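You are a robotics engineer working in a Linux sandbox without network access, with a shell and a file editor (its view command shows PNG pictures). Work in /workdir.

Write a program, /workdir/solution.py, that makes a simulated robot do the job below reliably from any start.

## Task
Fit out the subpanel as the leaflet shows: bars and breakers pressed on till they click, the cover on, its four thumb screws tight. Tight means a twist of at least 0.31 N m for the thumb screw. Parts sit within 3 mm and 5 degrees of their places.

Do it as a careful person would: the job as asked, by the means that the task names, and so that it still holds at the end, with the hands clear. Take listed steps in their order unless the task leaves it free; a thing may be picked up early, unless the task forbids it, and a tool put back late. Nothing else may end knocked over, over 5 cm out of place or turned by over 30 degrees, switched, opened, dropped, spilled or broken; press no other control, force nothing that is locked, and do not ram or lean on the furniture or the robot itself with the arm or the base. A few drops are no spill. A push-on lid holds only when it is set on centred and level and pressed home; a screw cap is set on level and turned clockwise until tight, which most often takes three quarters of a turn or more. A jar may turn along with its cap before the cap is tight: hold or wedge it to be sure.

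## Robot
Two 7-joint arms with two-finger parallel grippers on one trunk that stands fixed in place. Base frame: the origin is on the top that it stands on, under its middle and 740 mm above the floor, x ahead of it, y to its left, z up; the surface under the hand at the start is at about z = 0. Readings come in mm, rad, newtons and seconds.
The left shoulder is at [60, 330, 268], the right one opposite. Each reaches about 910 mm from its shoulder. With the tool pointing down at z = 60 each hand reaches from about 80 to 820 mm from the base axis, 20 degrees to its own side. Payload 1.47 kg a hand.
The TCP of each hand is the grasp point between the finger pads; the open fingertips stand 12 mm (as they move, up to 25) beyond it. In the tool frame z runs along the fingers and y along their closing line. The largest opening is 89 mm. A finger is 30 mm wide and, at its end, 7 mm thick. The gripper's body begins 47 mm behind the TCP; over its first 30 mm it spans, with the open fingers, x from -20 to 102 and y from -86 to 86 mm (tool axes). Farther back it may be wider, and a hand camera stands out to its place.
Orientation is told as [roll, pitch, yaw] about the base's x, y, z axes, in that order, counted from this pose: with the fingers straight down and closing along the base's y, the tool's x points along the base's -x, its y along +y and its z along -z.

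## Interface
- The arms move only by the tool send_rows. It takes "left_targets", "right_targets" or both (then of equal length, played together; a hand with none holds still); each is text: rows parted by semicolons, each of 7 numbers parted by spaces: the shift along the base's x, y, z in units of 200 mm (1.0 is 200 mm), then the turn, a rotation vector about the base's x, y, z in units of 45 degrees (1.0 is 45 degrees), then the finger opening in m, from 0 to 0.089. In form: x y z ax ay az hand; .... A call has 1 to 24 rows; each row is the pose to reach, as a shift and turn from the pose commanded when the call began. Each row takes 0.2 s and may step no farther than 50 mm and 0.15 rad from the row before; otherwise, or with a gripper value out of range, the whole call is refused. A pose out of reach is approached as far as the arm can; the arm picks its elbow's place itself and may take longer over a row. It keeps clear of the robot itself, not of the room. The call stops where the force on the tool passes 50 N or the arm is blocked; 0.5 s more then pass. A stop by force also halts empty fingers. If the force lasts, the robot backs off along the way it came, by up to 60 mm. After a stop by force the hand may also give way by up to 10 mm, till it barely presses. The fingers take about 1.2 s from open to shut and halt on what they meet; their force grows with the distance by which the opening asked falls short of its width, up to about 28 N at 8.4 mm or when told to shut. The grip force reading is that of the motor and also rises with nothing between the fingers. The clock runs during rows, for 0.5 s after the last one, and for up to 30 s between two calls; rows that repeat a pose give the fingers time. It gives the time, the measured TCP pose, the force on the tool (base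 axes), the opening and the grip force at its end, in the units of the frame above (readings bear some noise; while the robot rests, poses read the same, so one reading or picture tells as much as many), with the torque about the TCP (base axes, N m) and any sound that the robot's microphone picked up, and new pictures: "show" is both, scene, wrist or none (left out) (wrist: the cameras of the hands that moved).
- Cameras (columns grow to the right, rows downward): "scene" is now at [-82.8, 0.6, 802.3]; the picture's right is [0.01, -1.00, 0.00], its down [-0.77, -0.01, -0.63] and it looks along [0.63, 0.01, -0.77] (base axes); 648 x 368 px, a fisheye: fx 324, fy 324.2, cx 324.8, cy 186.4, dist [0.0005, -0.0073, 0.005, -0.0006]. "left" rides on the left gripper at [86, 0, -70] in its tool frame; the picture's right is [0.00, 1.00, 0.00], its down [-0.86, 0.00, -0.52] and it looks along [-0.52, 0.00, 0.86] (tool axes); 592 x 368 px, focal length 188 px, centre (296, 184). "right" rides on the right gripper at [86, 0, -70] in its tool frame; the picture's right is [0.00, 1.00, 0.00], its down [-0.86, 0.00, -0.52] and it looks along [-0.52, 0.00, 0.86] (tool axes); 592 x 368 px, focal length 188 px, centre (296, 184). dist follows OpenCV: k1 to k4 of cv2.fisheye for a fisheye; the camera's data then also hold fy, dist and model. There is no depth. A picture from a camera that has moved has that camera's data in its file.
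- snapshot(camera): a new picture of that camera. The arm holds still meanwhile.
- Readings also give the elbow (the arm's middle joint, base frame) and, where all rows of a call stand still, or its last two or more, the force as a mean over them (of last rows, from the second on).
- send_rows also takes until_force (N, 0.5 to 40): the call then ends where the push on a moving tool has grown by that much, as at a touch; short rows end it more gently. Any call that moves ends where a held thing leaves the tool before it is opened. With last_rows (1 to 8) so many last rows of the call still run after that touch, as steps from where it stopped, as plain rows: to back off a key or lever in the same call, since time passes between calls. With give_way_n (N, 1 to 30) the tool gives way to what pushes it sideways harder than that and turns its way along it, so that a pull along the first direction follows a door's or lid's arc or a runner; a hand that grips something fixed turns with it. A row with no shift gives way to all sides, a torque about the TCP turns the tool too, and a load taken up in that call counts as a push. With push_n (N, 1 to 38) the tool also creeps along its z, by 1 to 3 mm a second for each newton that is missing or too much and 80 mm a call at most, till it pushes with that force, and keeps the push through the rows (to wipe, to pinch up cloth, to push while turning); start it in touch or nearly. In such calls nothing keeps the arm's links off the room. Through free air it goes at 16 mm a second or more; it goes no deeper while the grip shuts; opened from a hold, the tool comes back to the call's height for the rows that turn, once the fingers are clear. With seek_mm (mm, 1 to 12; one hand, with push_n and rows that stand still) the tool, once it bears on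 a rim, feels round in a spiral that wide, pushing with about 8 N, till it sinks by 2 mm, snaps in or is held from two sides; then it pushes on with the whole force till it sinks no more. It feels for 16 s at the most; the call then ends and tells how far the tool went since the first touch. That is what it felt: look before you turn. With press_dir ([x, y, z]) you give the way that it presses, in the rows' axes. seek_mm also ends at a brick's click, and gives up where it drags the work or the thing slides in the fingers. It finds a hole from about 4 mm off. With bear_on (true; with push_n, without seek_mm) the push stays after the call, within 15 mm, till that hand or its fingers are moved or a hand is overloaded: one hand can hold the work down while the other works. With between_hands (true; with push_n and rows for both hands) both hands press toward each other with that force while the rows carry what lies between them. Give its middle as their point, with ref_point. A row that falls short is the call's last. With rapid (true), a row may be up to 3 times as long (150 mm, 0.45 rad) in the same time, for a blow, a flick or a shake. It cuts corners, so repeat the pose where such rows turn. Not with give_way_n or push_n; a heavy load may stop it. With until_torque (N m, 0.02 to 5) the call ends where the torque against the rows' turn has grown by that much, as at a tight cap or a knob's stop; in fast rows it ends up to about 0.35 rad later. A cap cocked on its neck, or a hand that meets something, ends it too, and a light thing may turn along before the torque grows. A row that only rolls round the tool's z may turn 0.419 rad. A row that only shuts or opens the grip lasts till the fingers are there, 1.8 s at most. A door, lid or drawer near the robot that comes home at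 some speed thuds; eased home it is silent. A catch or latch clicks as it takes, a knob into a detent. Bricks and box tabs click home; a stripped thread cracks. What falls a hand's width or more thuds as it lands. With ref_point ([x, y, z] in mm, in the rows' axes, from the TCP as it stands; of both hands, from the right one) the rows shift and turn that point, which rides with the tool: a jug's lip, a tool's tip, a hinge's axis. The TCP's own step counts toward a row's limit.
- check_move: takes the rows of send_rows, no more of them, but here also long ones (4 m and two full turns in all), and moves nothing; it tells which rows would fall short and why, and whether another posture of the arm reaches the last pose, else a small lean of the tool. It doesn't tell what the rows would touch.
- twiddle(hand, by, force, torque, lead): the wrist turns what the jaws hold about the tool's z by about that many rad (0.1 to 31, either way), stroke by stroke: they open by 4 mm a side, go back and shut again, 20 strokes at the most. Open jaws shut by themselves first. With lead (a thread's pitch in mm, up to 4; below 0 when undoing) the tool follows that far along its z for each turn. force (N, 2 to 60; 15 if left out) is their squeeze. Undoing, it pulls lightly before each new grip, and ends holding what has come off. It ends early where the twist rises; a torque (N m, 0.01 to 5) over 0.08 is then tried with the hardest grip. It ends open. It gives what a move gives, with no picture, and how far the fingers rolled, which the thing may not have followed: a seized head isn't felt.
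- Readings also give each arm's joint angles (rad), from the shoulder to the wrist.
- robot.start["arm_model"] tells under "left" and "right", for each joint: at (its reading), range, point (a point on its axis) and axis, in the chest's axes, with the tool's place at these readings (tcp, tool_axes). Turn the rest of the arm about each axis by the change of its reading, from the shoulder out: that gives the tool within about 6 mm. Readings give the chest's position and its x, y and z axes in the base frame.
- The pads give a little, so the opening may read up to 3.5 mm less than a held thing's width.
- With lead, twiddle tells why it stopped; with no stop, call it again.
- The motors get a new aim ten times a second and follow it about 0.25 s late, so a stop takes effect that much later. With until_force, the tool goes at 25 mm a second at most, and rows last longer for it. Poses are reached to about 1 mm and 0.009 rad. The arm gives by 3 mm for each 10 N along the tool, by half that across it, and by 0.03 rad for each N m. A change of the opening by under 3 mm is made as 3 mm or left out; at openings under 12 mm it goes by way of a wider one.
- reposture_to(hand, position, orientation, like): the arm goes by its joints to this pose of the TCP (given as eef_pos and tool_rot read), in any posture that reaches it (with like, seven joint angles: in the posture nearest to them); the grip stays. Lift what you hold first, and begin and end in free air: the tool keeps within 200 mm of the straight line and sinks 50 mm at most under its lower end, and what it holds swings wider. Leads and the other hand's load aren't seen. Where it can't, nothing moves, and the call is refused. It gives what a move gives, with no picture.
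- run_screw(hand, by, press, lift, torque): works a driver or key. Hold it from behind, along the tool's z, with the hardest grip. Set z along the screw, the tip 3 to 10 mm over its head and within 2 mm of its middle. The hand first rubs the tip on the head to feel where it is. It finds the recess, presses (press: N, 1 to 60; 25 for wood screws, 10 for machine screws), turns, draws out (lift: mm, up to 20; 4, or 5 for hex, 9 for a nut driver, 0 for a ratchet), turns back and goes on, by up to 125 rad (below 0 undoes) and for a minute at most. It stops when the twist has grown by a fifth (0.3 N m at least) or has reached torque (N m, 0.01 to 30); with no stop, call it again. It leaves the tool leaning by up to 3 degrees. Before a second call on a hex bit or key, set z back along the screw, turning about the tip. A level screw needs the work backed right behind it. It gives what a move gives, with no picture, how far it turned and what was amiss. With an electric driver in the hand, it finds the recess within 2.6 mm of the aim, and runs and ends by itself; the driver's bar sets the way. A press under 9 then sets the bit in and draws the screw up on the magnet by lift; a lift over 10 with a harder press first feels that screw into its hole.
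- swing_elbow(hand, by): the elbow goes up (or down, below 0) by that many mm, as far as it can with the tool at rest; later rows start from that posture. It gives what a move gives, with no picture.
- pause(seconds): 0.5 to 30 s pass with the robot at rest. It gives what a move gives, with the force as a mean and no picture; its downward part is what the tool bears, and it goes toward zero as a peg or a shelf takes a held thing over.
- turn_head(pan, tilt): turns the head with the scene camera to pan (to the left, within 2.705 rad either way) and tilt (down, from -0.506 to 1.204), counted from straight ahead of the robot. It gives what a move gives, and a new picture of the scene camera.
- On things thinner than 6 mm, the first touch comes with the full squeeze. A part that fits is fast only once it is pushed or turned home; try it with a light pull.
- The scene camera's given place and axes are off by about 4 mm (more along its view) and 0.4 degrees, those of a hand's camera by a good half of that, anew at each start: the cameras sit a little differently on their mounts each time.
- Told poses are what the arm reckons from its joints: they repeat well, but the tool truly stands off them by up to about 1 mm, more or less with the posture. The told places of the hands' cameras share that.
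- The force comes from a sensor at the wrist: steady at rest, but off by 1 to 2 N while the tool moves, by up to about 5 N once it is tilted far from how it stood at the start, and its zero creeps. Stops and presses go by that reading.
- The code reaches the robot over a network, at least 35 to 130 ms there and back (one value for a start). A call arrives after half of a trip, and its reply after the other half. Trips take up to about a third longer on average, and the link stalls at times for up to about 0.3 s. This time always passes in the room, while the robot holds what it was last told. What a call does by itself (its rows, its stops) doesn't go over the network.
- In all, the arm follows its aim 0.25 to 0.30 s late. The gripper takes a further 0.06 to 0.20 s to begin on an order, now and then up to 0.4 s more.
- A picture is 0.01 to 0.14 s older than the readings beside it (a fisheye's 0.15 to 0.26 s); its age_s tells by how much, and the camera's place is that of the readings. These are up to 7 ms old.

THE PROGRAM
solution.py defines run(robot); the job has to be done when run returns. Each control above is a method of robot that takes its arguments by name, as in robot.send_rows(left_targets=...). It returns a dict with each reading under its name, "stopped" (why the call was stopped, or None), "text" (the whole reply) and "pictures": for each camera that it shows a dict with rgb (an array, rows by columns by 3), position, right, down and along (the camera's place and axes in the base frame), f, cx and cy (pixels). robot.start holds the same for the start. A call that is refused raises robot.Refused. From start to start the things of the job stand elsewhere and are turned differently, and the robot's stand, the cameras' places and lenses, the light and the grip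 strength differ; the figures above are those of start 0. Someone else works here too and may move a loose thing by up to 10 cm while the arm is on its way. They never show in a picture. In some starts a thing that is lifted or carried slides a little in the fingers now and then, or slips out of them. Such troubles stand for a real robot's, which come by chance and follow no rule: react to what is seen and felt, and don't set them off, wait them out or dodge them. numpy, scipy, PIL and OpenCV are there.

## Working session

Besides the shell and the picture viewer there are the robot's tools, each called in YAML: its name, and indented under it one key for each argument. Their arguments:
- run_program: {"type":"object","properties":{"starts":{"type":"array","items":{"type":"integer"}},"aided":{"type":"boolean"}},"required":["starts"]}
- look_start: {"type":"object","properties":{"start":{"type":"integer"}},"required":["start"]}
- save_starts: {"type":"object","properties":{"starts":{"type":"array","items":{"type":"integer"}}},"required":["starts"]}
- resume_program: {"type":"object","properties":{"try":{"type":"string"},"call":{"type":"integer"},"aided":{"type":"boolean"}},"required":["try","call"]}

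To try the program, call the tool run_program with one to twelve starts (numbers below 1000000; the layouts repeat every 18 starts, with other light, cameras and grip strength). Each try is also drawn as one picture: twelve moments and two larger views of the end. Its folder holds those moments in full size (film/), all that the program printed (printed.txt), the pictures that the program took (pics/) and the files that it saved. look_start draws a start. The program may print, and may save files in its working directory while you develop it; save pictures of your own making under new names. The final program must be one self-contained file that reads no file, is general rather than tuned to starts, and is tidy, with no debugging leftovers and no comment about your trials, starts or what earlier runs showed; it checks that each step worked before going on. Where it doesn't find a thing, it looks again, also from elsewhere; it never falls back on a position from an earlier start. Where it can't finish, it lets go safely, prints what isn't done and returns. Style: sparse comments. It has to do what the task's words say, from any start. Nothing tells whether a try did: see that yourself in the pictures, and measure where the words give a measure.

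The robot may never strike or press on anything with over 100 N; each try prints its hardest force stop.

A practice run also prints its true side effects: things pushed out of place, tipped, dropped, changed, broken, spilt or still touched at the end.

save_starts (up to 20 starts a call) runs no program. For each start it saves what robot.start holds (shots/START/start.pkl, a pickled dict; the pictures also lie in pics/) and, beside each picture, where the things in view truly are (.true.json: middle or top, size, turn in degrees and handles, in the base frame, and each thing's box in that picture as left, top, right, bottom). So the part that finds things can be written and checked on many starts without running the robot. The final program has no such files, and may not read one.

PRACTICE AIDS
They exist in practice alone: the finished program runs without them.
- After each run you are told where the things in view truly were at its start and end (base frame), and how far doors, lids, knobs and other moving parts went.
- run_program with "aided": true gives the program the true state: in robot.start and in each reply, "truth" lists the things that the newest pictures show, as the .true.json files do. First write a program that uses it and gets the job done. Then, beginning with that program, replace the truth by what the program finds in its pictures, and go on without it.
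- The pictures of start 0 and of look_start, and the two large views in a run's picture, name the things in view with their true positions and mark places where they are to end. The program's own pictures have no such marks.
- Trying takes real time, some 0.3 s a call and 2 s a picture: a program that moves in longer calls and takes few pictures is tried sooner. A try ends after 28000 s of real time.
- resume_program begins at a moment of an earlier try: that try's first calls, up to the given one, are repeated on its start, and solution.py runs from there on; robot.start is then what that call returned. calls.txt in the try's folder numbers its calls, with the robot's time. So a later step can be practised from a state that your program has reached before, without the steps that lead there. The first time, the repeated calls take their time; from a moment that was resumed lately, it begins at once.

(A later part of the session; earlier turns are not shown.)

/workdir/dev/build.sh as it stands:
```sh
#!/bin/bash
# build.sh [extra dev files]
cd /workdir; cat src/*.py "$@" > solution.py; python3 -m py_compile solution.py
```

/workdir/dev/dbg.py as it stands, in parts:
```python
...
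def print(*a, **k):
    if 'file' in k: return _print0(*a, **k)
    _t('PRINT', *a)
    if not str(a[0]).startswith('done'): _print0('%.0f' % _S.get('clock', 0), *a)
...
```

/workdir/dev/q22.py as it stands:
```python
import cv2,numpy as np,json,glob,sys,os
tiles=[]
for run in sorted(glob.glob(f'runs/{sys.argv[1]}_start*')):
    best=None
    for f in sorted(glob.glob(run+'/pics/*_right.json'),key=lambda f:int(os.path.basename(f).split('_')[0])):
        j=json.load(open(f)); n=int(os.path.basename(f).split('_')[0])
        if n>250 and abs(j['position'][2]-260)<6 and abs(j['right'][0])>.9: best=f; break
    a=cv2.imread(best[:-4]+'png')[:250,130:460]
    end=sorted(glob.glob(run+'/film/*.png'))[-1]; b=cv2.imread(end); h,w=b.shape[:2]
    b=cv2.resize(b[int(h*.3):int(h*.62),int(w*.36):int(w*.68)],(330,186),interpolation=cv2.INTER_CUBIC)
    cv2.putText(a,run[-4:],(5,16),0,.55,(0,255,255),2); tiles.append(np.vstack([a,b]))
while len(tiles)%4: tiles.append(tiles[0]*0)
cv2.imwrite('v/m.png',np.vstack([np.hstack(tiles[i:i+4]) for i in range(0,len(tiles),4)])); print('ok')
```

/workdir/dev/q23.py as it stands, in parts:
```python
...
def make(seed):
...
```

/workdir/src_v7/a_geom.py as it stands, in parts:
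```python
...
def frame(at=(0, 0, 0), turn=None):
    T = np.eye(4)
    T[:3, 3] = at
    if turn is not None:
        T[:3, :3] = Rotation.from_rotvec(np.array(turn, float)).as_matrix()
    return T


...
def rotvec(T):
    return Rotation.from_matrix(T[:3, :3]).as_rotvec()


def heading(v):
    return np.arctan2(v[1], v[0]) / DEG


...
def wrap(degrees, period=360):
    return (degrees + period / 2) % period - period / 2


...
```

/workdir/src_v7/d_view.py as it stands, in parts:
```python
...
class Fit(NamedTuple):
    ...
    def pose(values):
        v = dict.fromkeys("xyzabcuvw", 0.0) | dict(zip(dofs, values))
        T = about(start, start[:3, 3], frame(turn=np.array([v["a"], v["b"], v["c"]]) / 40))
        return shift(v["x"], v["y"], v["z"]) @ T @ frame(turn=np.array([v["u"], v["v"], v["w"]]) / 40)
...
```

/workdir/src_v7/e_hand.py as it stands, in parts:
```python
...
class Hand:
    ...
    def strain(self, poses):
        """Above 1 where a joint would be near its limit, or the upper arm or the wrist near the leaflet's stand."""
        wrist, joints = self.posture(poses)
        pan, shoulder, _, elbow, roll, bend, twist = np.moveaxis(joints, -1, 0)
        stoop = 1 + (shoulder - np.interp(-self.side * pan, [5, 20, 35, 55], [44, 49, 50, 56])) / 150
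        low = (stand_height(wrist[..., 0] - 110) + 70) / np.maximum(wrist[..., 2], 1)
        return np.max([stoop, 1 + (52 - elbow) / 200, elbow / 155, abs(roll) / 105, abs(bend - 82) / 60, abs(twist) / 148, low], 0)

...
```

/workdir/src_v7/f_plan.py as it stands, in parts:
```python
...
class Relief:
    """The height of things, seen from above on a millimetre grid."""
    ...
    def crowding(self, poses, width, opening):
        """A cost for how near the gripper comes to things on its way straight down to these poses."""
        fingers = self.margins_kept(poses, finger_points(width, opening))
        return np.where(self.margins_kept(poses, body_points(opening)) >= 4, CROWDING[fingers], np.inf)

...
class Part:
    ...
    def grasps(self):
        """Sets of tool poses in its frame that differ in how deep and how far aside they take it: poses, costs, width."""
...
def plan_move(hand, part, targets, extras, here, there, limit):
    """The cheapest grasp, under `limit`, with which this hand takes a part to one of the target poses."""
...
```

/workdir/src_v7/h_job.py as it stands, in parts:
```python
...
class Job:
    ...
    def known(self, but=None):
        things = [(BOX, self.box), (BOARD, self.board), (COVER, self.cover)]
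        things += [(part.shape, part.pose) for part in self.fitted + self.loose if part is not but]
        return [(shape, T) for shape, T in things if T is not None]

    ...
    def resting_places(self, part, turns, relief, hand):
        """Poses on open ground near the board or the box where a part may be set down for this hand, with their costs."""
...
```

```bash
cd /workdir && (timeout 575 python3 dev/q23.py src silver "range(40)" 2)
```

```text
edge {'ok': 12, 'pushed': 1}
far {'STUCK': 4, 'pushed': 5, 'ok': 11}
near {'STUCK': 3, 'ok': 2, 'pushed': 2}
cpu [  2.   32.6 106. ]
0 far 0 8 STUCK [118.6 136.2   5.8] 80.0 [] 13
1 far 0 0 STUCK [120.1 -25.3   5.8] -70.0 [] 11
2 near 2 3 STUCK [-132.9   75.4    5.8] 80.0 [] 26
4 near 2 3 STUCK [-130.4  -40.8    5.8] -20.0 [] 19
7 far 2 0 STUCK [146.2 123.3   5.8] 80.0 [] 12
19 near 0 0 STUCK [-122.4   72.     5.8] -20.0 [] 28
28 far 2 0 STUCK [115.  -56.3   5.8] -20.0 [] 13
[0, 1, 2, 4, 7, 19, 28]
```

```bash
cd /workdir && cat > dev/q24.py <<'E'
import sys; sys.argv=['x','src','silver']
exec(open('dev/q23.py').read().split("def test")[0])
class AsIs(Part):
    def rests(self,turns): return [frame(turn=rotvec(self.pose))]
for seed in [0,1,2,4,7,19,28]:
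    job,part,goal,where,k,gap=make(seed); job.loose=[part]
    here=Relief(job.known(but=part)); a=AsIs(part.kind,part.pose); out=[]
    for hand in job.hands:
        t,e=job.resting_places(a,2,here,hand)
        m=plan_move(hand,a,np.array(t),e,here,here,np.inf); out.append(m and round(m.cost))
    n=0; picks=[]
    for g,c,w in a.grasps():
        P=a.pose@g; cr=here.crowding(P,w,w+6)
        if np.isfinite(cr).any(): picks.append(P[cr.argmin()])
    picks=np.array(picks)
    print(seed,where,k,gap,part.middle,'yaw %.0f'%wrap(heading(part.pose[:3,1]),180),out,len(picks),[round(float(h.strain(picks).min()),3) for h in job.hands] if len(picks) else '')
E
python3 dev/q24.py
```

```text
0 far 0 8 [616.6 216.2   5.8] yaw -84 [None, None] 0 
1 far 0 0 [618.1 -95.3   5.8] yaw 72 [None, None] 0 
2 near 2 3 [365.1 155.4   5.8] yaw -57 [None, None] 2 [1.139, 0.912]
4 near 2 3 [367.6 -60.8   5.8] yaw -61 [None, None] 0 
7 far 2 0 [644.2 203.3   5.8] yaw -9 [18, None] 91 [0.906, 1.15]
19 near 0 0 [375.6  52.    5.8] yaw -68 [None, None] 0 
28 far 2 0 [613.  -76.3   5.8] yaw -78 [None, None] 0 
```

```bash
cd /workdir && dev/build.sh && diff dev/solution_046.py solution.py; python3 -m pyflakes solution.py 2>/dev/null | head; awk '{ if (length($0)>m) m=length($0) } END {print m}' solution.py; grep -n "open(\|truth\|pickle\|_t(" solution.py | head
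```

```text
898a899,900
>     slack = 2.5  # by how much the shut fingers may miss the width of a pinch
> 
941c943
<                 along = spin(line, turn)[:3, :3] @ (X if line[2] else Z)
---
>                 along = spin(line, turn)[:3, :3] @ np.cross(line, X if abs(line[2]) > 0.9 else Z)
953a956,970
> class Askew(Part):
>     """A lying screw that is pinched along any level line, only to be laid down again in the open."""
> 
>     slack = 12.0
> 
>     def pinches(self):
>         for yaw in range(0, 180, 15):
>             line = spin(Z, yaw)[:3, 0] @ self.pose[:3, :3]
>             reach = (self.shape.points - self.shape.centre) @ line
>             yield self.shape.centre + (reach.min() + reach.max()) / 2 * line, line, round(np.ptp(reach)), 0
> 
>     def rests(self, turns):
>         return [frame(turn=rotvec(self.pose))]
> 
> 
958a976
>     slack: float
1017c1035
<                     best = Move(limit, hand, grasps[some[g]], width, openings[some[g]], targets[t], releases[g])
---
>                     best = Move(limit, hand, grasps[some[g]], width, part.slack, openings[some[g]], targets[t], releases[g])
1775a1794,1803
>     def plan_askew(self, screw, limit):
>         """A move that gets a lying screw into the open, however it has to be pinched for that."""
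>         here, askew, best = Relief(self.known(but=screw)), Askew(screw.kind, screw.pose), None
>         askew.failed = screw.failed
>         for hand in self.hands:
>             targets, extras = self.resting_places(askew, 1, here, hand)
>             extras = np.add(extras, 120 + 60 * (hand is not self.left))
>             best = plan_move(hand, askew, np.array(targets), extras, here, here, best.cost if best else limit) or best
>         return best
> 
1847c1875
<         if abs(hand.opening - move.width) > 2.5:
---
>         if abs(hand.opening - move.width) > move.slack:
1948a1977,1978
>         if part.kind == "screw" and part.turns_needed == 1 and (not move or move.cost > AWKWARD):
>             move = self.plan_askew(part, move.cost if move else np.inf) or move
1955c1985,1986
<             if self.in_box(part.middle, 45) and not self.in_box(part.middle):
---
>             at, board = apply(inv(self.box), [part.middle, self.board[:3, 3]])
>             if 0 < at[1] * np.sign(board[1]) - BOX_HALF[1] < 45:
148
```

run_program:
  starts: [1060,1061,1062,1063,1064,1065,1066,1067,1068,1069,1070,1071]

```text
start 1060: the program ran to its end; ended at 2200 s after 871 calls; force stops 0; side effects: none; picture: runs/050_start1060/film.png
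truly, at the start (base frame, mm): dead front cover middle [501.0, -557.0, 37.0], turned -108.0 degrees; double breaker middle [424.0, 292.0, 51.0], turned 87.0 degrees; plug-on breaker middle [529.0, 91.0, 51.0], turned 87.0 degrees; plug-on breaker middle [540.0, 306.0, 51.0], turned 87.0 degrees; plug-on breaker middle [414.0, 96.0, 51.0], turned 87.0 degrees; plug-on breaker middle [532.0, 144.0, 51.0], turned 87.0 degrees; plug-on breaker middle [418.0, 159.0, 51.0], turned 87.0 degrees; plug-on breaker middle [537.0, 252.0, 51.0], turned 87.0 degrees; plug-on breaker middle [535.0, 198.0, 51.0], turned 87.0 degrees; plug-on breaker middle [421.0, 222.0, 51.0], turned 87.0 degrees; neutral bar middle [704.0, 185.0, 6.0], turned 93.0 degrees; ground bar middle [652.0, 60.0, 23.0], turned -95.0 degrees; thumb screw middle [615.0, 104.0, 21.0], turned 87.0 degrees; thumb screw middle [618.0, 164.0, 21.0], turned 87.0 degrees; thumb screw middle [621.0, 224.0, 21.0], turned 87.0 degrees; thumb screw middle [624.0, 372.0, 12.0], turned -15.0 degrees
truly, at the end (base frame, mm): dead front cover middle [496.0, -121.0, 74.0], turned -90.0 degrees; double breaker middle [497.0, -222.0, 47.0], turned 90.0 degrees; plug-on breaker middle [497.0, -184.0, 47.0], turned 90.0 degrees; plug-on breaker middle [497.0, -158.0, 47.0], turned 90.0 degrees; plug-on breaker middle [497.0, -133.0, 47.0], turned 90.0 degrees; plug-on breaker middle [497.0, -108.0, 47.0], turned 90.0 degrees; plug-on breaker middle [497.0, -82.0, 47.0], turned 90.0 degrees; plug-on breaker middle [497.0, -6.0, 47.0], turned 90.0 degrees; plug-on breaker middle [497.0, -31.0, 47.0], turned 90.0 degrees; plug-on breaker middle [497.0, -57.0, 47.0], turned 90.0 degrees; thumb screw middle [580.0, -268.0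, 62.0], turned -83.0 degrees; thumb screw middle [414.0, -268.0, 62.0], turned -9.0 degrees; thumb screw middle [580.0, 28.0, 62.0], turned -168.0 degrees; thumb screw middle [414.0, 28.0, 62.0], turned 163.0 degrees; cover rest middle [505.0, -458.0, 10.0], turned 106.0 degrees; breaker board middle [513.0, 199.0, 9.0], turned 89.0 degrees
done: finding the box and the parts
done: silver bar
done: copper bar
done: white breaker in slot 7
done: white breaker in slot 4
done: green breaker in slot 1
done: red breaker in slot 3
done: red breaker in slot 5
done: red breaker in slot 9
done: blue breaker in slot 6
done: blue breaker in slot 8
blue: it slipped out of the fingers; trying again
done: blue breaker in slot 10
done: cover
done: thumb screw 1
done: thumb screw 2
screw: it slipped out of the fingers; trying again
done: thumb screw 3
done: thumb screw 4
done: all breakers latched

start 1061: the program ran to its end; ended at 1864 s after 760 calls; force stops 0; side effects: none; picture: runs/050_start1061/film.png
truly, at the start (base frame, mm): dead front cover middle [396.0, -487.0, 38.0], turned 36.0 degrees; double breaker middle [402.0, 344.0, 51.0], turned 88.0 degrees; plug-on breaker middle [511.0, 145.0, 51.0], turned 88.0 degrees; plug-on breaker middle [517.0, 361.0, 51.0], turned 88.0 degrees; plug-on breaker middle [396.0, 148.0, 51.0], turned 88.0 degrees; plug-on breaker middle [513.0, 199.0, 51.0], turned 88.0 degrees; plug-on breaker middle [398.0, 211.0, 51.0], turned 88.0 degrees; plug-on breaker middle [516.0, 307.0, 51.0], turned 88.0 degrees; plug-on breaker middle [514.0, 253.0, 51.0], turned 88.0 degrees; plug-on breaker middle [400.0, 274.0, 51.0], turned 88.0 degrees; neutral bar middle [684.0, 349.0, 20.0], turned 55.0 degrees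; ground bar middle [649.0, 185.0, 24.0], turned 88.0 degrees; thumb screw middle [597.0, 160.0, 21.0], turned 88.0 degrees; thumb screw middle [598.0, 220.0, 21.0], turned 88.0 degrees; thumb screw middle [600.0, 280.0, 21.0], turned 88.0 degrees; thumb screw middle [613.0, 441.0, 14.0], turned -101.0 degrees
truly, at the end (base frame, mm): dead front cover middle [496.0, -68.0, 74.0], turned 91.0 degrees; double breaker middle [496.0, -170.0, 47.0], turned 91.0 degrees; plug-on breaker middle [496.0, -132.0, 47.0], turned 91.0 degrees; plug-on breaker middle [495.0, -107.0, 47.0], turned 91.0 degrees; plug-on breaker middle [495.0, -81.0, 47.0], turned 90.0 degrees; plug-on breaker middle [495.0, -56.0, 47.0], turned 91.0 degrees; plug-on breaker middle [495.0, -30.0, 47.0], turned 91.0 degrees; plug-on breaker middle [494.0, 46.0, 47.0], turned 91.0 degrees; plug-on breaker middle [494.0, 20.0, 47.0], turned 91.0 degrees; plug-on breaker middle [494.0, -5.0, 47.0], turned 91.0 degrees; thumb screw middle [580.0, -216.0, 62.0], turned -76.0 degrees; thumb screw middle [414.0, -217.0, 62.0], turned -74.0 degrees; thumb screw middle [577.0, 80.0, 62.0], turned -93.0 degrees; thumb screw middle [411.0, 79.0, 62.0], turned 30.0 degrees; cover rest middle [453.0, -403.0, 10.0], turned 83.0 degrees; breaker board middle [509.0, 253.0, 9.0], turned 88.0 degrees
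done: finding the box and the parts
done: silver bar
done: copper bar
done: white breaker in slot 7
done: white breaker in slot 4
done: green breaker in slot 1
done: red breaker in slot 3
done: red breaker in slot 5
done: red breaker in slot 9
done: blue breaker in slot 6
done: blue breaker in slot 8
done: blue breaker in slot 10
done: cover
done: thumb screw 1
done: thumb screw 2
done: thumb screw 3
screw: it does not go into its place; trying again
done: thumb screw 4
done: all breakers latched

start 1062: the program ran to its end; ended at 1851 s after 713 calls; force stops 0; side effects: none; picture: runs/050_start1062/film.png
truly, at the start (base frame, mm): dead front cover middle [501.0, -486.0, 38.0], turned -6.0 degrees; double breaker middle [401.0, 296.0, 51.0], turned 90.0 degrees; plug-on breaker middle [517.0, 101.0, 51.0], turned 90.0 degrees; plug-on breaker middle [516.0, 317.0, 51.0], turned 90.0 degrees; plug-on breaker middle [402.0, 100.0, 51.0], turned 90.0 degrees; plug-on breaker middle [516.0, 155.0, 51.0], turned 90.0 degrees; plug-on breaker middle [401.0, 163.0, 51.0], turned 90.0 degrees; plug-on breaker middle [516.0, 263.0, 51.0], turned 90.0 degrees; plug-on breaker middle [516.0, 209.0, 51.0], turned 90.0 degrees; plug-on breaker middle [401.0, 226.0, 51.0], turned 90.0 degrees; neutral bar middle [678.0, 320.0, 23.0], turned 43.0 degrees; ground bar middle [653.0, 145.0, 24.0], turned 90.0 degrees; thumb screw middle [602.0, 119.0, 21.0], turned 90.0 degrees; thumb screw middle [668.0, 63.0, 14.0], turned -50.0 degrees; thumb screw middle [601.0, 239.0, 21.0], turned 90.0 degrees; thumb screw middle [687.0, 238.0, 9.0], turned 52.0 degrees
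truly, at the end (base frame, mm): dead front cover middle [498.0, -120.0, 74.0], turned -90.0 degrees; double breaker middle [498.0, -221.0, 47.0], turned 90.0 degrees; plug-on breaker middle [498.0, -183.0, 47.0], turned 90.0 degrees; plug-on breaker middle [498.0, -158.0, 47.0], turned 90.0 degrees; plug-on breaker middle [498.0, -132.0, 47.0], turned 90.0 degrees; plug-on breaker middle [498.0, -107.0, 47.0], turned 90.0 degrees; plug-on breaker middle [498.0, -82.0, 47.0], turned 90.0 degrees; plug-on breaker middle [498.0, -5.0, 47.0], turned 90.0 degrees; plug-on breaker middle [498.0, -31.0, 47.0], turned 90.0 degrees; plug-on breaker middle [498.0, -56.0, 47.0], turned 90.0 degrees; thumb screw middle [415.0, -268.0, 62.0], turned -85.0 degrees; thumb screw middle [581.0, -268.0, 62.0], turned 137.0 degrees; thumb screw middle [581.0, 28.0, 62.0], turned -97.0 degrees; thumb screw middle [415.0, 28.0, 62.0], turned 62.0 degrees; cover rest middle [476.0, -441.0, 10.0], turned 86.0 degrees; breaker board middle [511.0, 209.0, 9.0], turned 90.0 degrees
done: finding the box and the parts
done: silver bar
done: copper bar
done: white breaker in slot 7
done: white breaker in slot 4
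done: green breaker in slot 1
done: red breaker in slot 3
done: red breaker in slot 5
done: red breaker in slot 9
done: blue breaker in slot 6
done: blue breaker in slot 8
done: blue breaker in slot 10
done: cover
done: thumb screw 1
done: thumb screw 2
done: thumb screw 3
done: thumb screw 4
done: all breakers latched

start 1063: the program ran to its end; ended at 1990 s after 782 calls; force stops 0; side effects: none; picture: runs/050_start1063/film.png
truly, at the start (base frame, mm): dead front cover middle [412.0, -548.0, 37.0], turned -66.0 degrees; double breaker middle [404.0, 284.0, 51.0], turned 93.0 degrees; plug-on breaker middle [529.0, 94.0, 51.0], turned 93.0 degrees; plug-on breaker middle [518.0, 309.0, 51.0], turned 93.0 degrees; plug-on breaker middle [414.0, 88.0, 51.0], turned 93.0 degrees; plug-on breaker middle [526.0, 148.0, 51.0], turned 93.0 degrees; plug-on breaker middle [411.0, 151.0, 51.0], turned 93.0 degrees; plug-on breaker middle [521.0, 256.0, 51.0], turned 93.0 degrees; plug-on breaker middle [523.0, 202.0, 51.0], turned 93.0 degrees; plug-on breaker middle [408.0, 214.0, 51.0], turned 93.0 degrees; neutral bar middle [650.0, 313.0, 24.0], turned -70.0 degrees; ground bar middle [673.0, 131.0, 24.0], turned 63.0 degrees; thumb screw middle [613.0, 116.0, 21.0], turned 93.0 degrees; thumb screw middle [595.0, 403.0, 14.0], turned -77.0 degrees; thumb screw middle [607.0, 236.0, 21.0], turned 93.0 degrees; thumb screw middle [604.0, 296.0, 21.0], turned 93.0 degrees
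truly, at the end (base frame, mm): dead front cover middle [498.0, -120.0, 74.0], turned -90.0 degrees; double breaker middle [497.0, -221.0, 47.0], turned 90.0 degrees; plug-on breaker middle [497.0, -183.0, 47.0], turned 90.0 degrees; plug-on breaker middle [498.0, -158.0, 47.0], turned 90.0 degrees; plug-on breaker middle [498.0, -132.0, 47.0], turned 90.0 degrees; plug-on breaker middle [498.0, -107.0, 47.0], turned 90.0 degrees; plug-on breaker middle [498.0, -81.0, 47.0], turned 90.0 degrees; plug-on breaker middle [498.0, -5.0, 47.0], turned 90.0 degrees; plug-on breaker middle [498.0, -31.0, 47.0], turned 90.0 degrees; plug-on breaker middle [498.0, -56.0, 47.0], turned 90.0 degrees; thumb screw middle [580.0, -268.0, 62.0], turned -70.0 degrees; thumb screw middle [415.0, 29.0, 62.0], turned 172.0 degrees; thumb screw middle [414.0, -267.0, 62.0], turned -9.0 degrees; thumb screw middle [581.0, 28.0, 62.0], turned -68.0 degrees; cover rest middle [419.0, -452.0, 10.0], turned 85.0 degrees; breaker board middle [518.0, 201.0, 9.0], turned 93.0 degrees
done: finding the box and the parts
done: silver bar
done: copper bar
done: white breaker in slot 7
done: white breaker in slot 4
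done: green breaker in slot 1
red: it slipped out of the fingers; trying again
done: red breaker in slot 3
done: red breaker in slot 5
done: red breaker in slot 9
done: blue breaker in slot 6
done: blue breaker in slot 8
done: blue breaker in slot 10
done: cover
done: thumb screw 1
done: thumb screw 2
done: thumb screw 3
done: thumb screw 4
done: all breakers latched

start 1064: the program ran to its end; ended at 2112 s after 841 calls; force stops 0; side effects: none; picture: runs/050_start1064/film.png
truly, at the start (base frame, mm): dead front cover middle [465.0, -549.0, 38.0], turned -137.0 degrees; double breaker middle [403.0, 281.0, 51.0], turned 97.0 degrees; plug-on breaker middle [540.0, 100.0, 51.0], turned 97.0 degrees; plug-on breaker middle [515.0, 315.0, 51.0], turned 97.0 degrees; plug-on breaker middle [426.0, 87.0, 51.0], turned 97.0 degrees; plug-on breaker middle [534.0, 154.0, 51.0], turned 97.0 degrees; plug-on breaker middle [419.0, 149.0, 51.0], turned 97.0 degrees; plug-on breaker middle [521.0, 261.0, 51.0], turned 97.0 degrees; plug-on breaker middle [528.0, 208.0, 51.0], turned 97.0 degrees; plug-on breaker middle [411.0, 212.0, 51.0], turned 97.0 degrees; neutral bar middle [700.0, 361.0, 6.0], turned 122.0 degrees; ground bar middle [695.0, 91.0, 20.0], turned -33.0 degrees; thumb screw middle [623.0, 128.0, 21.0], turned 97.0 degrees; thumb screw middle [632.0, 29.0, 14.0], turned 176.0 degrees; thumb screw middle [608.0, 247.0, 21.0], turned 97.0 degrees; thumb screw middle [601.0, 307.0, 21.0], turned 97.0 degrees
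truly, at the end (base frame, mm): dead front cover middle [496.0, -120.0, 74.0], turned -90.0 degrees; double breaker middle [496.0, -221.0, 47.0], turned 90.0 degrees; plug-on breaker middle [496.0, -132.0, 47.0], turned 90.0 degrees; plug-on breaker middle [496.0, -157.0, 47.0], turned 90.0 degrees; plug-on breaker middle [496.0, -183.0, 47.0], turned 90.0 degrees; plug-on breaker middle [496.0, -107.0, 47.0], turned 90.0 degrees; plug-on breaker middle [496.0, -81.0, 47.0], turned 90.0 degrees; plug-on breaker middle [497.0, -5.0, 47.0], turned 90.0 degrees; plug-on breaker middle [497.0, -30.0, 47.0], turned 90.0 degrees; plug-on breaker middle [496.0, -56.0, 47.0], turned 90.0 degrees; thumb screw middle [579.0, -267.0, 62.0], turned -66.0 degrees; thumb screw middle [413.0, -267.0, 62.0], turned 152.0 degrees; thumb screw middle [580.0, 29.0, 62.0], turned -78.0 degrees; thumb screw middle [414.0, 29.0, 62.0], turned 90.0 degrees; cover rest middle [456.0, -470.0, 10.0], turned 102.0 degrees; breaker board middle [523.0, 207.0, 9.0], turned 97.0 degrees
done: finding the box and the parts
done: silver bar
done: copper bar
done: white breaker in slot 7
done: white breaker in slot 4
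green: it is not where it was; trying again
done: green breaker in slot 1
done: red breaker in slot 3
done: red breaker in slot 5
done: red breaker in slot 9
done: blue breaker in slot 6
done: blue breaker in slot 8
done: blue breaker in slot 10
done: cover
done: thumb screw 1
done: thumb screw 2
done: thumb screw 3
screw: it slipped out of the fingers; trying again
done: thumb screw 4
done: all breakers latched

start 1065: the program ran to its end; ended at 2047 s after 779 calls; force stops 0; side effects: none; picture: runs/050_start1065/film.png
truly, at the start (base frame, mm): dead front cover middle [483.0, -446.0, 38.0], turned 32.0 degrees; double breaker middle [406.0, 381.0, 51.0], turned 92.0 degrees; plug-on breaker middle [528.0, 189.0, 51.0], turned 92.0 degrees; plug-on breaker middle [521.0, 405.0, 51.0], turned 92.0 degrees; plug-on breaker middle [413.0, 185.0, 51.0], turned 92.0 degrees; plug-on breaker middle [526.0, 243.0, 51.0], turned 92.0 degrees; plug-on breaker middle [411.0, 248.0, 51.0], turned 92.0 degrees; plug-on breaker middle [522.0, 351.0, 51.0], turned 92.0 degrees; plug-on breaker middle [524.0, 297.0, 51.0], turned 92.0 degrees; plug-on breaker middle [409.0, 311.0, 51.0], turned 92.0 degrees; neutral bar middle [676.0, 424.0, 24.0], turned -105.0 degrees; ground bar middle [673.0, 198.0, 24.0], turned 127.0 degrees; thumb screw middle [612.0, 210.0, 21.0], turned 92.0 degrees; thumb screw middle [610.0, 270.0, 21.0], turned 92.0 degrees; thumb screw middle [608.0, 330.0, 21.0], turned 92.0 degrees; thumb screw middle [595.0, 447.0, 14.0], turned 113.0 degrees
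truly, at the end (base frame, mm): dead front cover middle [498.0, -21.0, 74.0], turned 90.0 degrees; double breaker middle [497.0, -122.0, 47.0], turned 90.0 degrees; plug-on breaker middle [497.0, -84.0, 47.0], turned 90.0 degrees; plug-on breaker middle [497.0, -58.0, 47.0], turned 90.0 degrees; plug-on breaker middle [497.0, -33.0, 47.0], turned 90.0 degrees; plug-on breaker middle [497.0, -7.0, 47.0], turned 90.0 degrees; plug-on breaker middle [497.0, 18.0, 47.0], turned 90.0 degrees; plug-on breaker middle [497.0, 94.0, 47.0], turned 90.0 degrees; plug-on breaker middle [497.0, 69.0, 47.0], turned 90.0 degrees; plug-on breaker middle [497.0, 43.0, 47.0], turned 90.0 degrees; thumb screw middle [580.0, -168.0, 62.0], turned -92.0 degrees; thumb screw middle [414.0, -168.0, 62.0], turned -88.0 degrees; thumb screw middle [580.0, 128.0, 62.0], turned -79.0 degrees; thumb screw middle [414.0, 128.0, 62.0], turned -64.0 degrees; cover rest middle [483.0, -362.0, 10.0], turned 88.0 degrees; breaker board middle [519.0, 297.0, 9.0], turned 92.0 degrees
done: finding the box and the parts
done: silver bar
done: copper bar
done: white breaker in slot 7
done: white breaker in slot 4
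green: it slipped out of the fingers; trying again
done: green breaker in slot 1
done: red breaker in slot 3
done: red breaker in slot 5
done: red breaker in slot 9
done: blue breaker in slot 6
done: blue breaker in slot 8
done: blue breaker in slot 10
cover: it slipped out of the fingers; trying again
done: cover
done: thumb screw 1
done: thumb screw 2
done: thumb screw 3
done: thumb screw 4
done: all breakers latched

start 1066: the program ran to its end; ended at 2372 s after 913 calls; force stops 0; side effects: none; picture: runs/050_start1066/film.png
truly, at the start (base frame, mm): dead front cover middle [465.0, -386.0, 38.0], turned -175.0 degrees; double breaker middle [403.0, 393.0, 51.0], turned 90.0 degrees; plug-on breaker middle [518.0, 197.0, 51.0], turned 90.0 degrees; plug-on breaker middle [518.0, 413.0, 51.0], turned 90.0 degrees; plug-on breaker middle [403.0, 197.0, 51.0], turned 90.0 degrees; plug-on breaker middle [518.0, 251.0, 51.0], turned 90.0 degrees; plug-on breaker middle [403.0, 260.0, 51.0], turned 90.0 degrees; plug-on breaker middle [518.0, 359.0, 51.0], turned 90.0 degrees; plug-on breaker middle [518.0, 305.0, 51.0], turned 90.0 degrees; plug-on breaker middle [403.0, 323.0, 51.0], turned 90.0 degrees; neutral bar middle [654.0, 430.0, 24.0], turned -102.0 degrees; ground bar middle [655.0, 241.0, 24.0], turned 90.0 degrees; thumb screw middle [598.0, 159.0, 12.0], turned 180.0 degrees; thumb screw middle [603.0, 275.0, 21.0], turned 90.0 degrees; thumb screw middle [689.0, 313.0, 14.0], turned -11.0 degrees; thumb screw middle [603.0, 395.0, 21.0], turned 90.0 degrees
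truly, at the end (base frame, mm): dead front cover middle [498.0, -20.0, 74.0], turned -90.0 degrees; double breaker middle [497.0, -121.0, 47.0], turned 90.0 degrees; plug-on breaker middle [498.0, -83.0, 47.0], turned 90.0 degrees; plug-on breaker middle [498.0, -58.0, 47.0], turned 90.0 degrees; plug-on breaker middle [498.0, -33.0, 47.0], turned 90.0 degrees; plug-on breaker middle [498.0, -7.0, 47.0], turned 90.0 degrees; plug-on breaker middle [498.0, 18.0, 47.0], turned 90.0 degrees; plug-on breaker middle [498.0, 94.0, 47.0], turned 90.0 degrees; plug-on breaker middle [498.0, 69.0, 47.0], turned 90.0 degrees; plug-on breaker middle [498.0, 44.0, 47.0], turned 90.0 degrees; thumb screw middle [415.0, 128.0, 62.0], turned 113.0 degrees; thumb screw middle [580.0, -168.0, 62.0], turned -77.0 degrees; thumb screw middle [414.0, -168.0, 62.0], turned -115.0 degrees; thumb screw middle [581.0, 128.0, 62.0], turned -72.0 degrees; cover rest middle [485.0, -338.0, 10.0], turned 97.0 degrees; breaker board middle [513.0, 305.0, 9.0], turned 90.0 degrees
done: finding the box and the parts
done: silver bar
done: copper bar
white: it slipped out of the fingers; trying again
white: it is not where it was; trying again
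done: white breaker in slot 7
done: white breaker in slot 4
done: green breaker in slot 1
done: red breaker in slot 3
done: red breaker in slot 5
done: red breaker in slot 9
done: blue breaker in slot 6
done: blue breaker in slot 8
done: blue breaker in slot 10
done: cover
done: thumb screw 1
done: thumb screw 2
done: thumb screw 3
screw: the left hand met something on its way down; trying again
done: thumb screw 4
done: all breakers latched

start 1067: the program ran to its end; ended at 1938 s after 733 calls; force stops 1, the hardest at 50 N; side effects: none; picture: runs/050_start1067/film.png
truly, at the start (base frame, mm): dead front cover middle [509.0, -512.0, 38.0], turned 118.0 degrees; double breaker middle [403.0, 293.0, 51.0], turned 90.0 degrees; plug-on breaker middle [518.0, 97.0, 51.0], turned 90.0 degrees; plug-on breaker middle [518.0, 313.0, 51.0], turned 90.0 degrees; plug-on breaker middle [403.0, 97.0, 51.0], turned 90.0 degrees; plug-on breaker middle [518.0, 151.0, 51.0], turned 90.0 degrees; plug-on breaker middle [403.0, 160.0, 51.0], turned 90.0 degrees; plug-on breaker middle [518.0, 259.0, 51.0], turned 90.0 degrees; plug-on breaker middle [518.0, 205.0, 51.0], turned 90.0 degrees; plug-on breaker middle [403.0, 223.0, 51.0], turned 90.0 degrees; neutral bar middle [655.0, 269.0, 24.0], turned 90.0 degrees; ground bar middle [674.0, 161.0, 24.0], turned -57.0 degrees; thumb screw middle [603.0, 115.0, 21.0], turned 90.0 degrees; thumb screw middle [600.0, 62.0, 12.0], turned -1.0 degrees; thumb screw middle [603.0, 235.0, 21.0], turned 90.0 degrees; thumb screw middle [603.0, 391.0, 14.0], turned -54.0 degrees
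truly, at the end (base frame, mm): dead front cover middle [496.0, -120.0, 74.0], turned 90.0 degrees; double breaker middle [496.0, -222.0, 47.0], turned 89.0 degrees; plug-on breaker middle [496.0, -183.0, 47.0], turned 90.0 degrees; plug-on breaker middle [497.0, -158.0, 47.0], turned 90.0 degrees; plug-on breaker middle [497.0, -133.0, 47.0], turned 90.0 degrees; plug-on breaker middle [497.0, -107.0, 47.0], turned 90.0 degrees; plug-on breaker middle [497.0, -82.0, 47.0], turned 90.0 degrees; plug-on breaker middle [498.0, -6.0, 47.0], turned 90.0 degrees; plug-on breaker middle [497.0, -31.0, 47.0], turned 90.0 degrees; plug-on breaker middle [497.0, -56.0, 47.0], turned 90.0 degrees; thumb screw middle [579.0, -268.0, 62.0], turned -70.0 degrees; thumb screw middle [413.0, -267.0, 62.0], turned -12.0 degrees; thumb screw middle [581.0, 28.0, 62.0], turned -80.0 degrees; thumb screw middle [415.0, 29.0, 62.0], turned 2.0 degrees; cover rest middle [503.0, -436.0, 10.0], turned 87.0 degrees; breaker board middle [513.0, 205.0, 9.0], turned 90.0 degrees
done: finding the box and the parts
done: silver bar
done: copper bar
done: white breaker in slot 7
done: white breaker in slot 4
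done: green breaker in slot 1
done: red breaker in slot 3
done: red breaker in slot 5
done: red breaker in slot 9
done: blue breaker in slot 6
done: blue breaker in slot 8
done: blue breaker in slot 10
done: cover
done: thumb screw 1
done: thumb screw 2
done: thumb screw 3
done: thumb screw 4
done: all breakers latched

start 1068: the program ran to its end; ended at 1881 s after 695 calls; force stops 0; side effects: none; picture: runs/050_start1068/film.png
truly, at the start (base frame, mm): dead front cover middle [442.0, -540.0, 33.0], turned 93.0 degrees; double breaker middle [371.0, 288.0, 51.0], turned 99.0 degrees; plug-on breaker middle [517.0, 113.0, 51.0], turned 99.0 degrees; plug-on breaker middle [482.0, 326.0, 51.0], turned 99.0 degrees; plug-on breaker middle [404.0, 95.0, 51.0], turned 99.0 degrees; plug-on breaker middle [508.0, 167.0, 51.0], turned 99.0 degrees; plug-on breaker middle [393.0, 157.0, 51.0], turned 99.0 degrees; plug-on breaker middle [490.0, 273.0, 51.0], turned 99.0 degrees; plug-on breaker middle [499.0, 220.0, 51.0], turned 99.0 degrees; plug-on breaker middle [383.0, 219.0, 51.0], turned 99.0 degrees; neutral bar middle [624.0, 305.0, 24.0], turned 99.0 degrees; ground bar middle [645.0, 179.0, 24.0], turned 99.0 degrees; thumb screw middle [598.0, 145.0, 21.0], turned 99.0 degrees; thumb screw middle [588.0, 204.0, 21.0], turned 99.0 degrees; thumb screw middle [578.0, 263.0, 21.0], turned 99.0 degrees; thumb screw middle [568.0, 323.0, 21.0], turned 99.0 degrees
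truly, at the end (base frame, mm): dead front cover middle [497.0, -120.0, 74.0], turned 90.0 degrees; double breaker middle [497.0, -221.0, 47.0], turned 90.0 degrees; plug-on breaker middle [497.0, -132.0, 47.0], turned 90.0 degrees; plug-on breaker middle [497.0, -158.0, 47.0], turned 90.0 degrees; plug-on breaker middle [497.0, -183.0, 47.0], turned 90.0 degrees; plug-on breaker middle [497.0, -107.0, 47.0], turned 90.0 degrees; plug-on breaker middle [497.0, -81.0, 47.0], turned 90.0 degrees; plug-on breaker middle [496.0, -5.0, 47.0], turned 90.0 degrees; plug-on breaker middle [497.0, -31.0, 47.0], turned 90.0 degrees; plug-on breaker middle [497.0, -56.0, 47.0], turned 90.0 degrees; thumb screw middle [581.0, -267.0, 62.0], turned -73.0 degrees; thumb screw middle [415.0, -268.0, 62.0], turned -1.0 degrees; thumb screw middle [579.0, 29.0, 62.0], turned 1.0 degrees; thumb screw middle [413.0, 28.0, 62.0], turned -74.0 degrees; cover rest middle [445.0, -441.0, 10.0], turned 90.0 degrees; breaker board middle [494.0, 219.0, 9.0], turned 99.0 degrees
done: finding the box and the parts
done: silver bar
done: copper bar
done: white breaker in slot 7
done: white breaker in slot 4
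done: green breaker in slot 1
done: red breaker in slot 3
done: red breaker in slot 5
done: red breaker in slot 9
done: blue breaker in slot 6
done: blue breaker in slot 8
done: blue breaker in slot 10
done: cover
done: thumb screw 1
done: thumb screw 2
done: thumb screw 3
done: thumb screw 4
done: all breakers latched

start 1069: the program ran to its end; ended at 1857 s after 675 calls; force stops 0; side effects: none; picture: runs/050_start1069/film.png
truly, at the start (base frame, mm): dead front cover middle [385.0, -485.0, 38.0], turned -154.0 degrees; double breaker middle [362.0, 344.0, 51.0], turned 99.0 degrees; plug-on breaker middle [505.0, 168.0, 51.0], turned 99.0 degrees; plug-on breaker middle [472.0, 381.0, 51.0], turned 99.0 degrees; plug-on breaker middle [392.0, 150.0, 51.0], turned 99.0 degrees; plug-on breaker middle [497.0, 221.0, 51.0], turned 99.0 degrees; plug-on breaker middle [382.0, 212.0, 51.0], turned 99.0 degrees; plug-on breaker middle [481.0, 328.0, 51.0], turned 99.0 degrees; plug-on breaker middle [489.0, 274.0, 51.0], turned 99.0 degrees; plug-on breaker middle [372.0, 274.0, 51.0], turned 99.0 degrees; neutral bar middle [636.0, 339.0, 24.0], turned -97.0 degrees; ground bar middle [634.0, 232.0, 24.0], turned 99.0 degrees; thumb screw middle [689.0, 119.0, 14.0], turned 166.0 degrees; thumb screw middle [577.0, 258.0, 21.0], turned 99.0 degrees; thumb screw middle [568.0, 317.0, 21.0], turned 99.0 degrees; thumb screw middle [559.0, 376.0, 21.0], turned 99.0 degrees
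truly, at the end (base frame, mm): dead front cover middle [499.0, -70.0, 74.0], turned -90.0 degrees; double breaker middle [498.0, -171.0, 47.0], turned 90.0 degrees; plug-on breaker middle [498.0, -133.0, 47.0], turned 90.0 degrees; plug-on breaker middle [498.0, -108.0, 47.0], turned 90.0 degrees; plug-on breaker middle [498.0, -82.0, 47.0], turned 90.0 degrees; plug-on breaker middle [498.0, -57.0, 47.0], turned 90.0 degrees; plug-on breaker middle [498.0, -32.0, 47.0], turned 90.0 degrees; plug-on breaker middle [498.0, 45.0, 47.0], turned 90.0 degrees; plug-on breaker middle [498.0, 19.0, 47.0], turned 90.0 degrees; plug-on breaker middle [498.0, -6.0, 47.0], turned 90.0 degrees; thumb screw middle [581.0, -218.0, 62.0], turned 5.0 degrees; thumb screw middle [415.0, -218.0, 62.0], turned -75.0 degrees; thumb screw middle [581.0, 78.0, 62.0], turned 4.0 degrees; thumb screw middle [415.0, 78.0, 62.0], turned -73.0 degrees; cover rest middle [420.0, -407.0, 10.0], turned 99.0 degrees; breaker board middle [484.0, 274.0, 9.0], turned 99.0 degrees
done: finding the box and the parts
done: silver bar
done: copper bar
done: white breaker in slot 7
done: white breaker in slot 4
done: green breaker in slot 1
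done: red breaker in slot 3
done: red breaker in slot 5
done: red breaker in slot 9
done: blue breaker in slot 6
done: blue breaker in slot 8
done: blue breaker in slot 10
done: cover
done: thumb screw 1
done: thumb screw 2
done: thumb screw 3
done: thumb screw 4
done: all breakers latched

start 1070: the program ran to its end; ended at 2417 s after 870 calls; force stops 0; side effects: none; picture: runs/050_start1070/film.png
truly, at the start (base frame, mm): dead front cover middle [440.0, -460.0, 38.0], turned 7.0 degrees; double breaker middle [365.0, 290.0, 51.0], turned 90.0 degrees; plug-on breaker middle [481.0, 94.0, 51.0], turned 90.0 degrees; plug-on breaker middle [480.0, 310.0, 51.0], turned 90.0 degrees; plug-on breaker middle [366.0, 94.0, 51.0], turned 90.0 degrees; plug-on breaker middle [481.0, 148.0, 51.0], turned 90.0 degrees; plug-on breaker middle [366.0, 157.0, 51.0], turned 90.0 degrees; plug-on breaker middle [481.0, 256.0, 51.0], turned 90.0 degrees; plug-on breaker middle [481.0, 202.0, 51.0], turned 90.0 degrees; plug-on breaker middle [366.0, 220.0, 51.0], turned 90.0 degrees; neutral bar middle [617.0, 266.0, 24.0], turned 90.0 degrees; ground bar middle [618.0, 138.0, 24.0], turned 90.0 degrees; thumb screw middle [566.0, 112.0, 21.0], turned 90.0 degrees; thumb screw middle [566.0, 172.0, 21.0], turned 90.0 degrees; thumb screw middle [566.0, 232.0, 21.0], turned 90.0 degrees; thumb screw middle [565.0, 292.0, 21.0], turned 90.0 degrees
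truly, at the end (base frame, mm): dead front cover middle [498.0, -121.0, 74.0], turned 90.0 degrees; double breaker middle [498.0, -222.0, 47.0], turned 90.0 degrees; plug-on breaker middle [498.0, -184.0, 47.0], turned 90.0 degrees; plug-on breaker middle [498.0, -158.0, 47.0], turned 90.0 degrees; plug-on breaker middle [498.0, -133.0, 47.0], turned 90.0 degrees; plug-on breaker middle [498.0, -107.0, 47.0], turned 90.0 degrees; plug-on breaker middle [498.0, -82.0, 47.0], turned 90.0 degrees; plug-on breaker middle [498.0, -6.0, 47.0], turned 90.0 degrees; plug-on breaker middle [498.0, -31.0, 47.0], turned 90.0 degrees; plug-on breaker middle [498.0, -57.0, 47.0], turned 90.0 degrees; thumb screw middle [581.0, -268.0, 62.0], turned -78.0 degrees; thumb screw middle [415.0, -268.0, 62.0], turned -12.0 degrees; thumb screw middle [580.0, 28.0, 62.0], turned 4.0 degrees; thumb screw middle [414.0, 28.0, 62.0], turned -74.0 degrees; cover rest middle [469.0, -461.0, 10.0], turned 98.0 degrees; breaker board middle [476.0, 202.0, 9.0], turned 90.0 degrees
done: finding the box and the parts
done: silver bar
done: copper bar
done: white breaker in slot 7
done: white breaker in slot 4
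done: green breaker in slot 1
done: red breaker in slot 3
red: it slipped out of the fingers; trying again
done: red breaker in slot 5
red: it slipped out of the fingers; trying again
red: it slipped out of the fingers; trying again
done: red breaker in slot 9
done: blue breaker in slot 6
done: blue breaker in slot 8
done: blue breaker in slot 10
done: cover
done: thumb screw 1
done: thumb screw 2
done: thumb screw 3
screw: it slipped out of the fingers; trying again
screw: it does not turn down tight; trying again
done: thumb screw 4
done: all breakers latched

start 1071: the program ran to its end; ended at 1959 s after 717 calls; force stops 0; side effects: none; picture: runs/050_start1071/film.png
truly, at the start (base frame, mm): dead front cover middle [523.0, -439.0, 38.0], turned 17.0 degrees; double breaker middle [403.0, 393.0, 51.0], turned 90.0 degrees; plug-on breaker middle [518.0, 197.0, 51.0], turned 90.0 degrees; plug-on breaker middle [518.0, 413.0, 51.0], turned 90.0 degrees; plug-on breaker middle [403.0, 197.0, 51.0], turned 90.0 degrees; plug-on breaker middle [518.0, 251.0, 51.0], turned 90.0 degrees; plug-on breaker middle [403.0, 260.0, 51.0], turned 90.0 degrees; plug-on breaker middle [518.0, 359.0, 51.0], turned 90.0 degrees; plug-on breaker middle [518.0, 305.0, 51.0], turned 90.0 degrees; plug-on breaker middle [403.0, 323.0, 51.0], turned 90.0 degrees; neutral bar middle [655.0, 369.0, 24.0], turned 90.0 degrees; ground bar middle [655.0, 241.0, 24.0], turned 90.0 degrees; thumb screw middle [603.0, 215.0, 21.0], turned 90.0 degrees; thumb screw middle [603.0, 275.0, 21.0], turned 90.0 degrees; thumb screw middle [674.0, 495.0, 14.0], turned -76.0 degrees; thumb screw middle [603.0, 395.0, 21.0], turned 90.0 degrees
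truly, at the end (base frame, mm): dead front cover middle [495.0, -18.0, 74.0], turned 90.0 degrees; double breaker middle [496.0, -120.0, 47.0], turned 90.0 degrees; plug-on breaker middle [496.0, -82.0, 47.0], turned 90.0 degrees; plug-on breaker middle [496.0, -56.0, 47.0], turned 90.0 degrees; plug-on breaker middle [495.0, -31.0, 47.0], turned 91.0 degrees; plug-on breaker middle [495.0, -5.0, 47.0], turned 91.0 degrees; plug-on breaker middle [495.0, 20.0, 47.0], turned 91.0 degrees; plug-on breaker middle [495.0, 96.0, 47.0], turned 90.0 degrees; plug-on breaker middle [495.0, 71.0, 47.0], turned 90.0 degrees; plug-on breaker middle [495.0, 45.0, 47.0], turned 91.0 degrees; thumb screw middle [579.0, -166.0, 62.0], turned -153.0 degrees; thumb screw middle [413.0, -167.0, 62.0], turned -83.0 degrees; thumb screw middle [411.0, 129.0, 62.0], turned -65.0 degrees; thumb screw middle [577.0, 130.0, 62.0], turned -147.0 degrees; cover rest middle [532.0, -361.0, 10.0], turned 88.0 degrees; breaker board middle [513.0, 305.0, 9.0], turned 90.0 degrees
done: finding the box and the parts
done: silver bar
done: copper bar
done: white breaker in slot 7
done: white breaker in slot 4
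done: green breaker in slot 1
done: red breaker in slot 3
done: red breaker in slot 5
done: red breaker in slot 9
done: blue breaker in slot 6
done: blue breaker in slot 8
done: blue breaker in slot 10
done: cover
done: thumb screw 1
done: thumb screw 2
done: thumb screw 3
done: thumb screw 4
done: all breakers latched
```

```bash
cd /workdir && cp solution.py dev/solution_050.py && python3 dev/q22.py 050; head -3 runs/050_start1067/calls.txt; grep -i -n "stop\|force" runs/050_start1067/calls.txt | head -5; ls runs/050_start1067/film
```

```text
ok
1 1.0 s send_rows
2 4.8 s reposture_to
3 5.6 s send_rows
00_0s.png
01_48s.png
02_114s.png
03_185s.png
04_291s.png
05_454s.png
06_631s.png
07_841s.png
08_1057s.png
09_1313s.png
10_1620s.png
11_1938s.png
```

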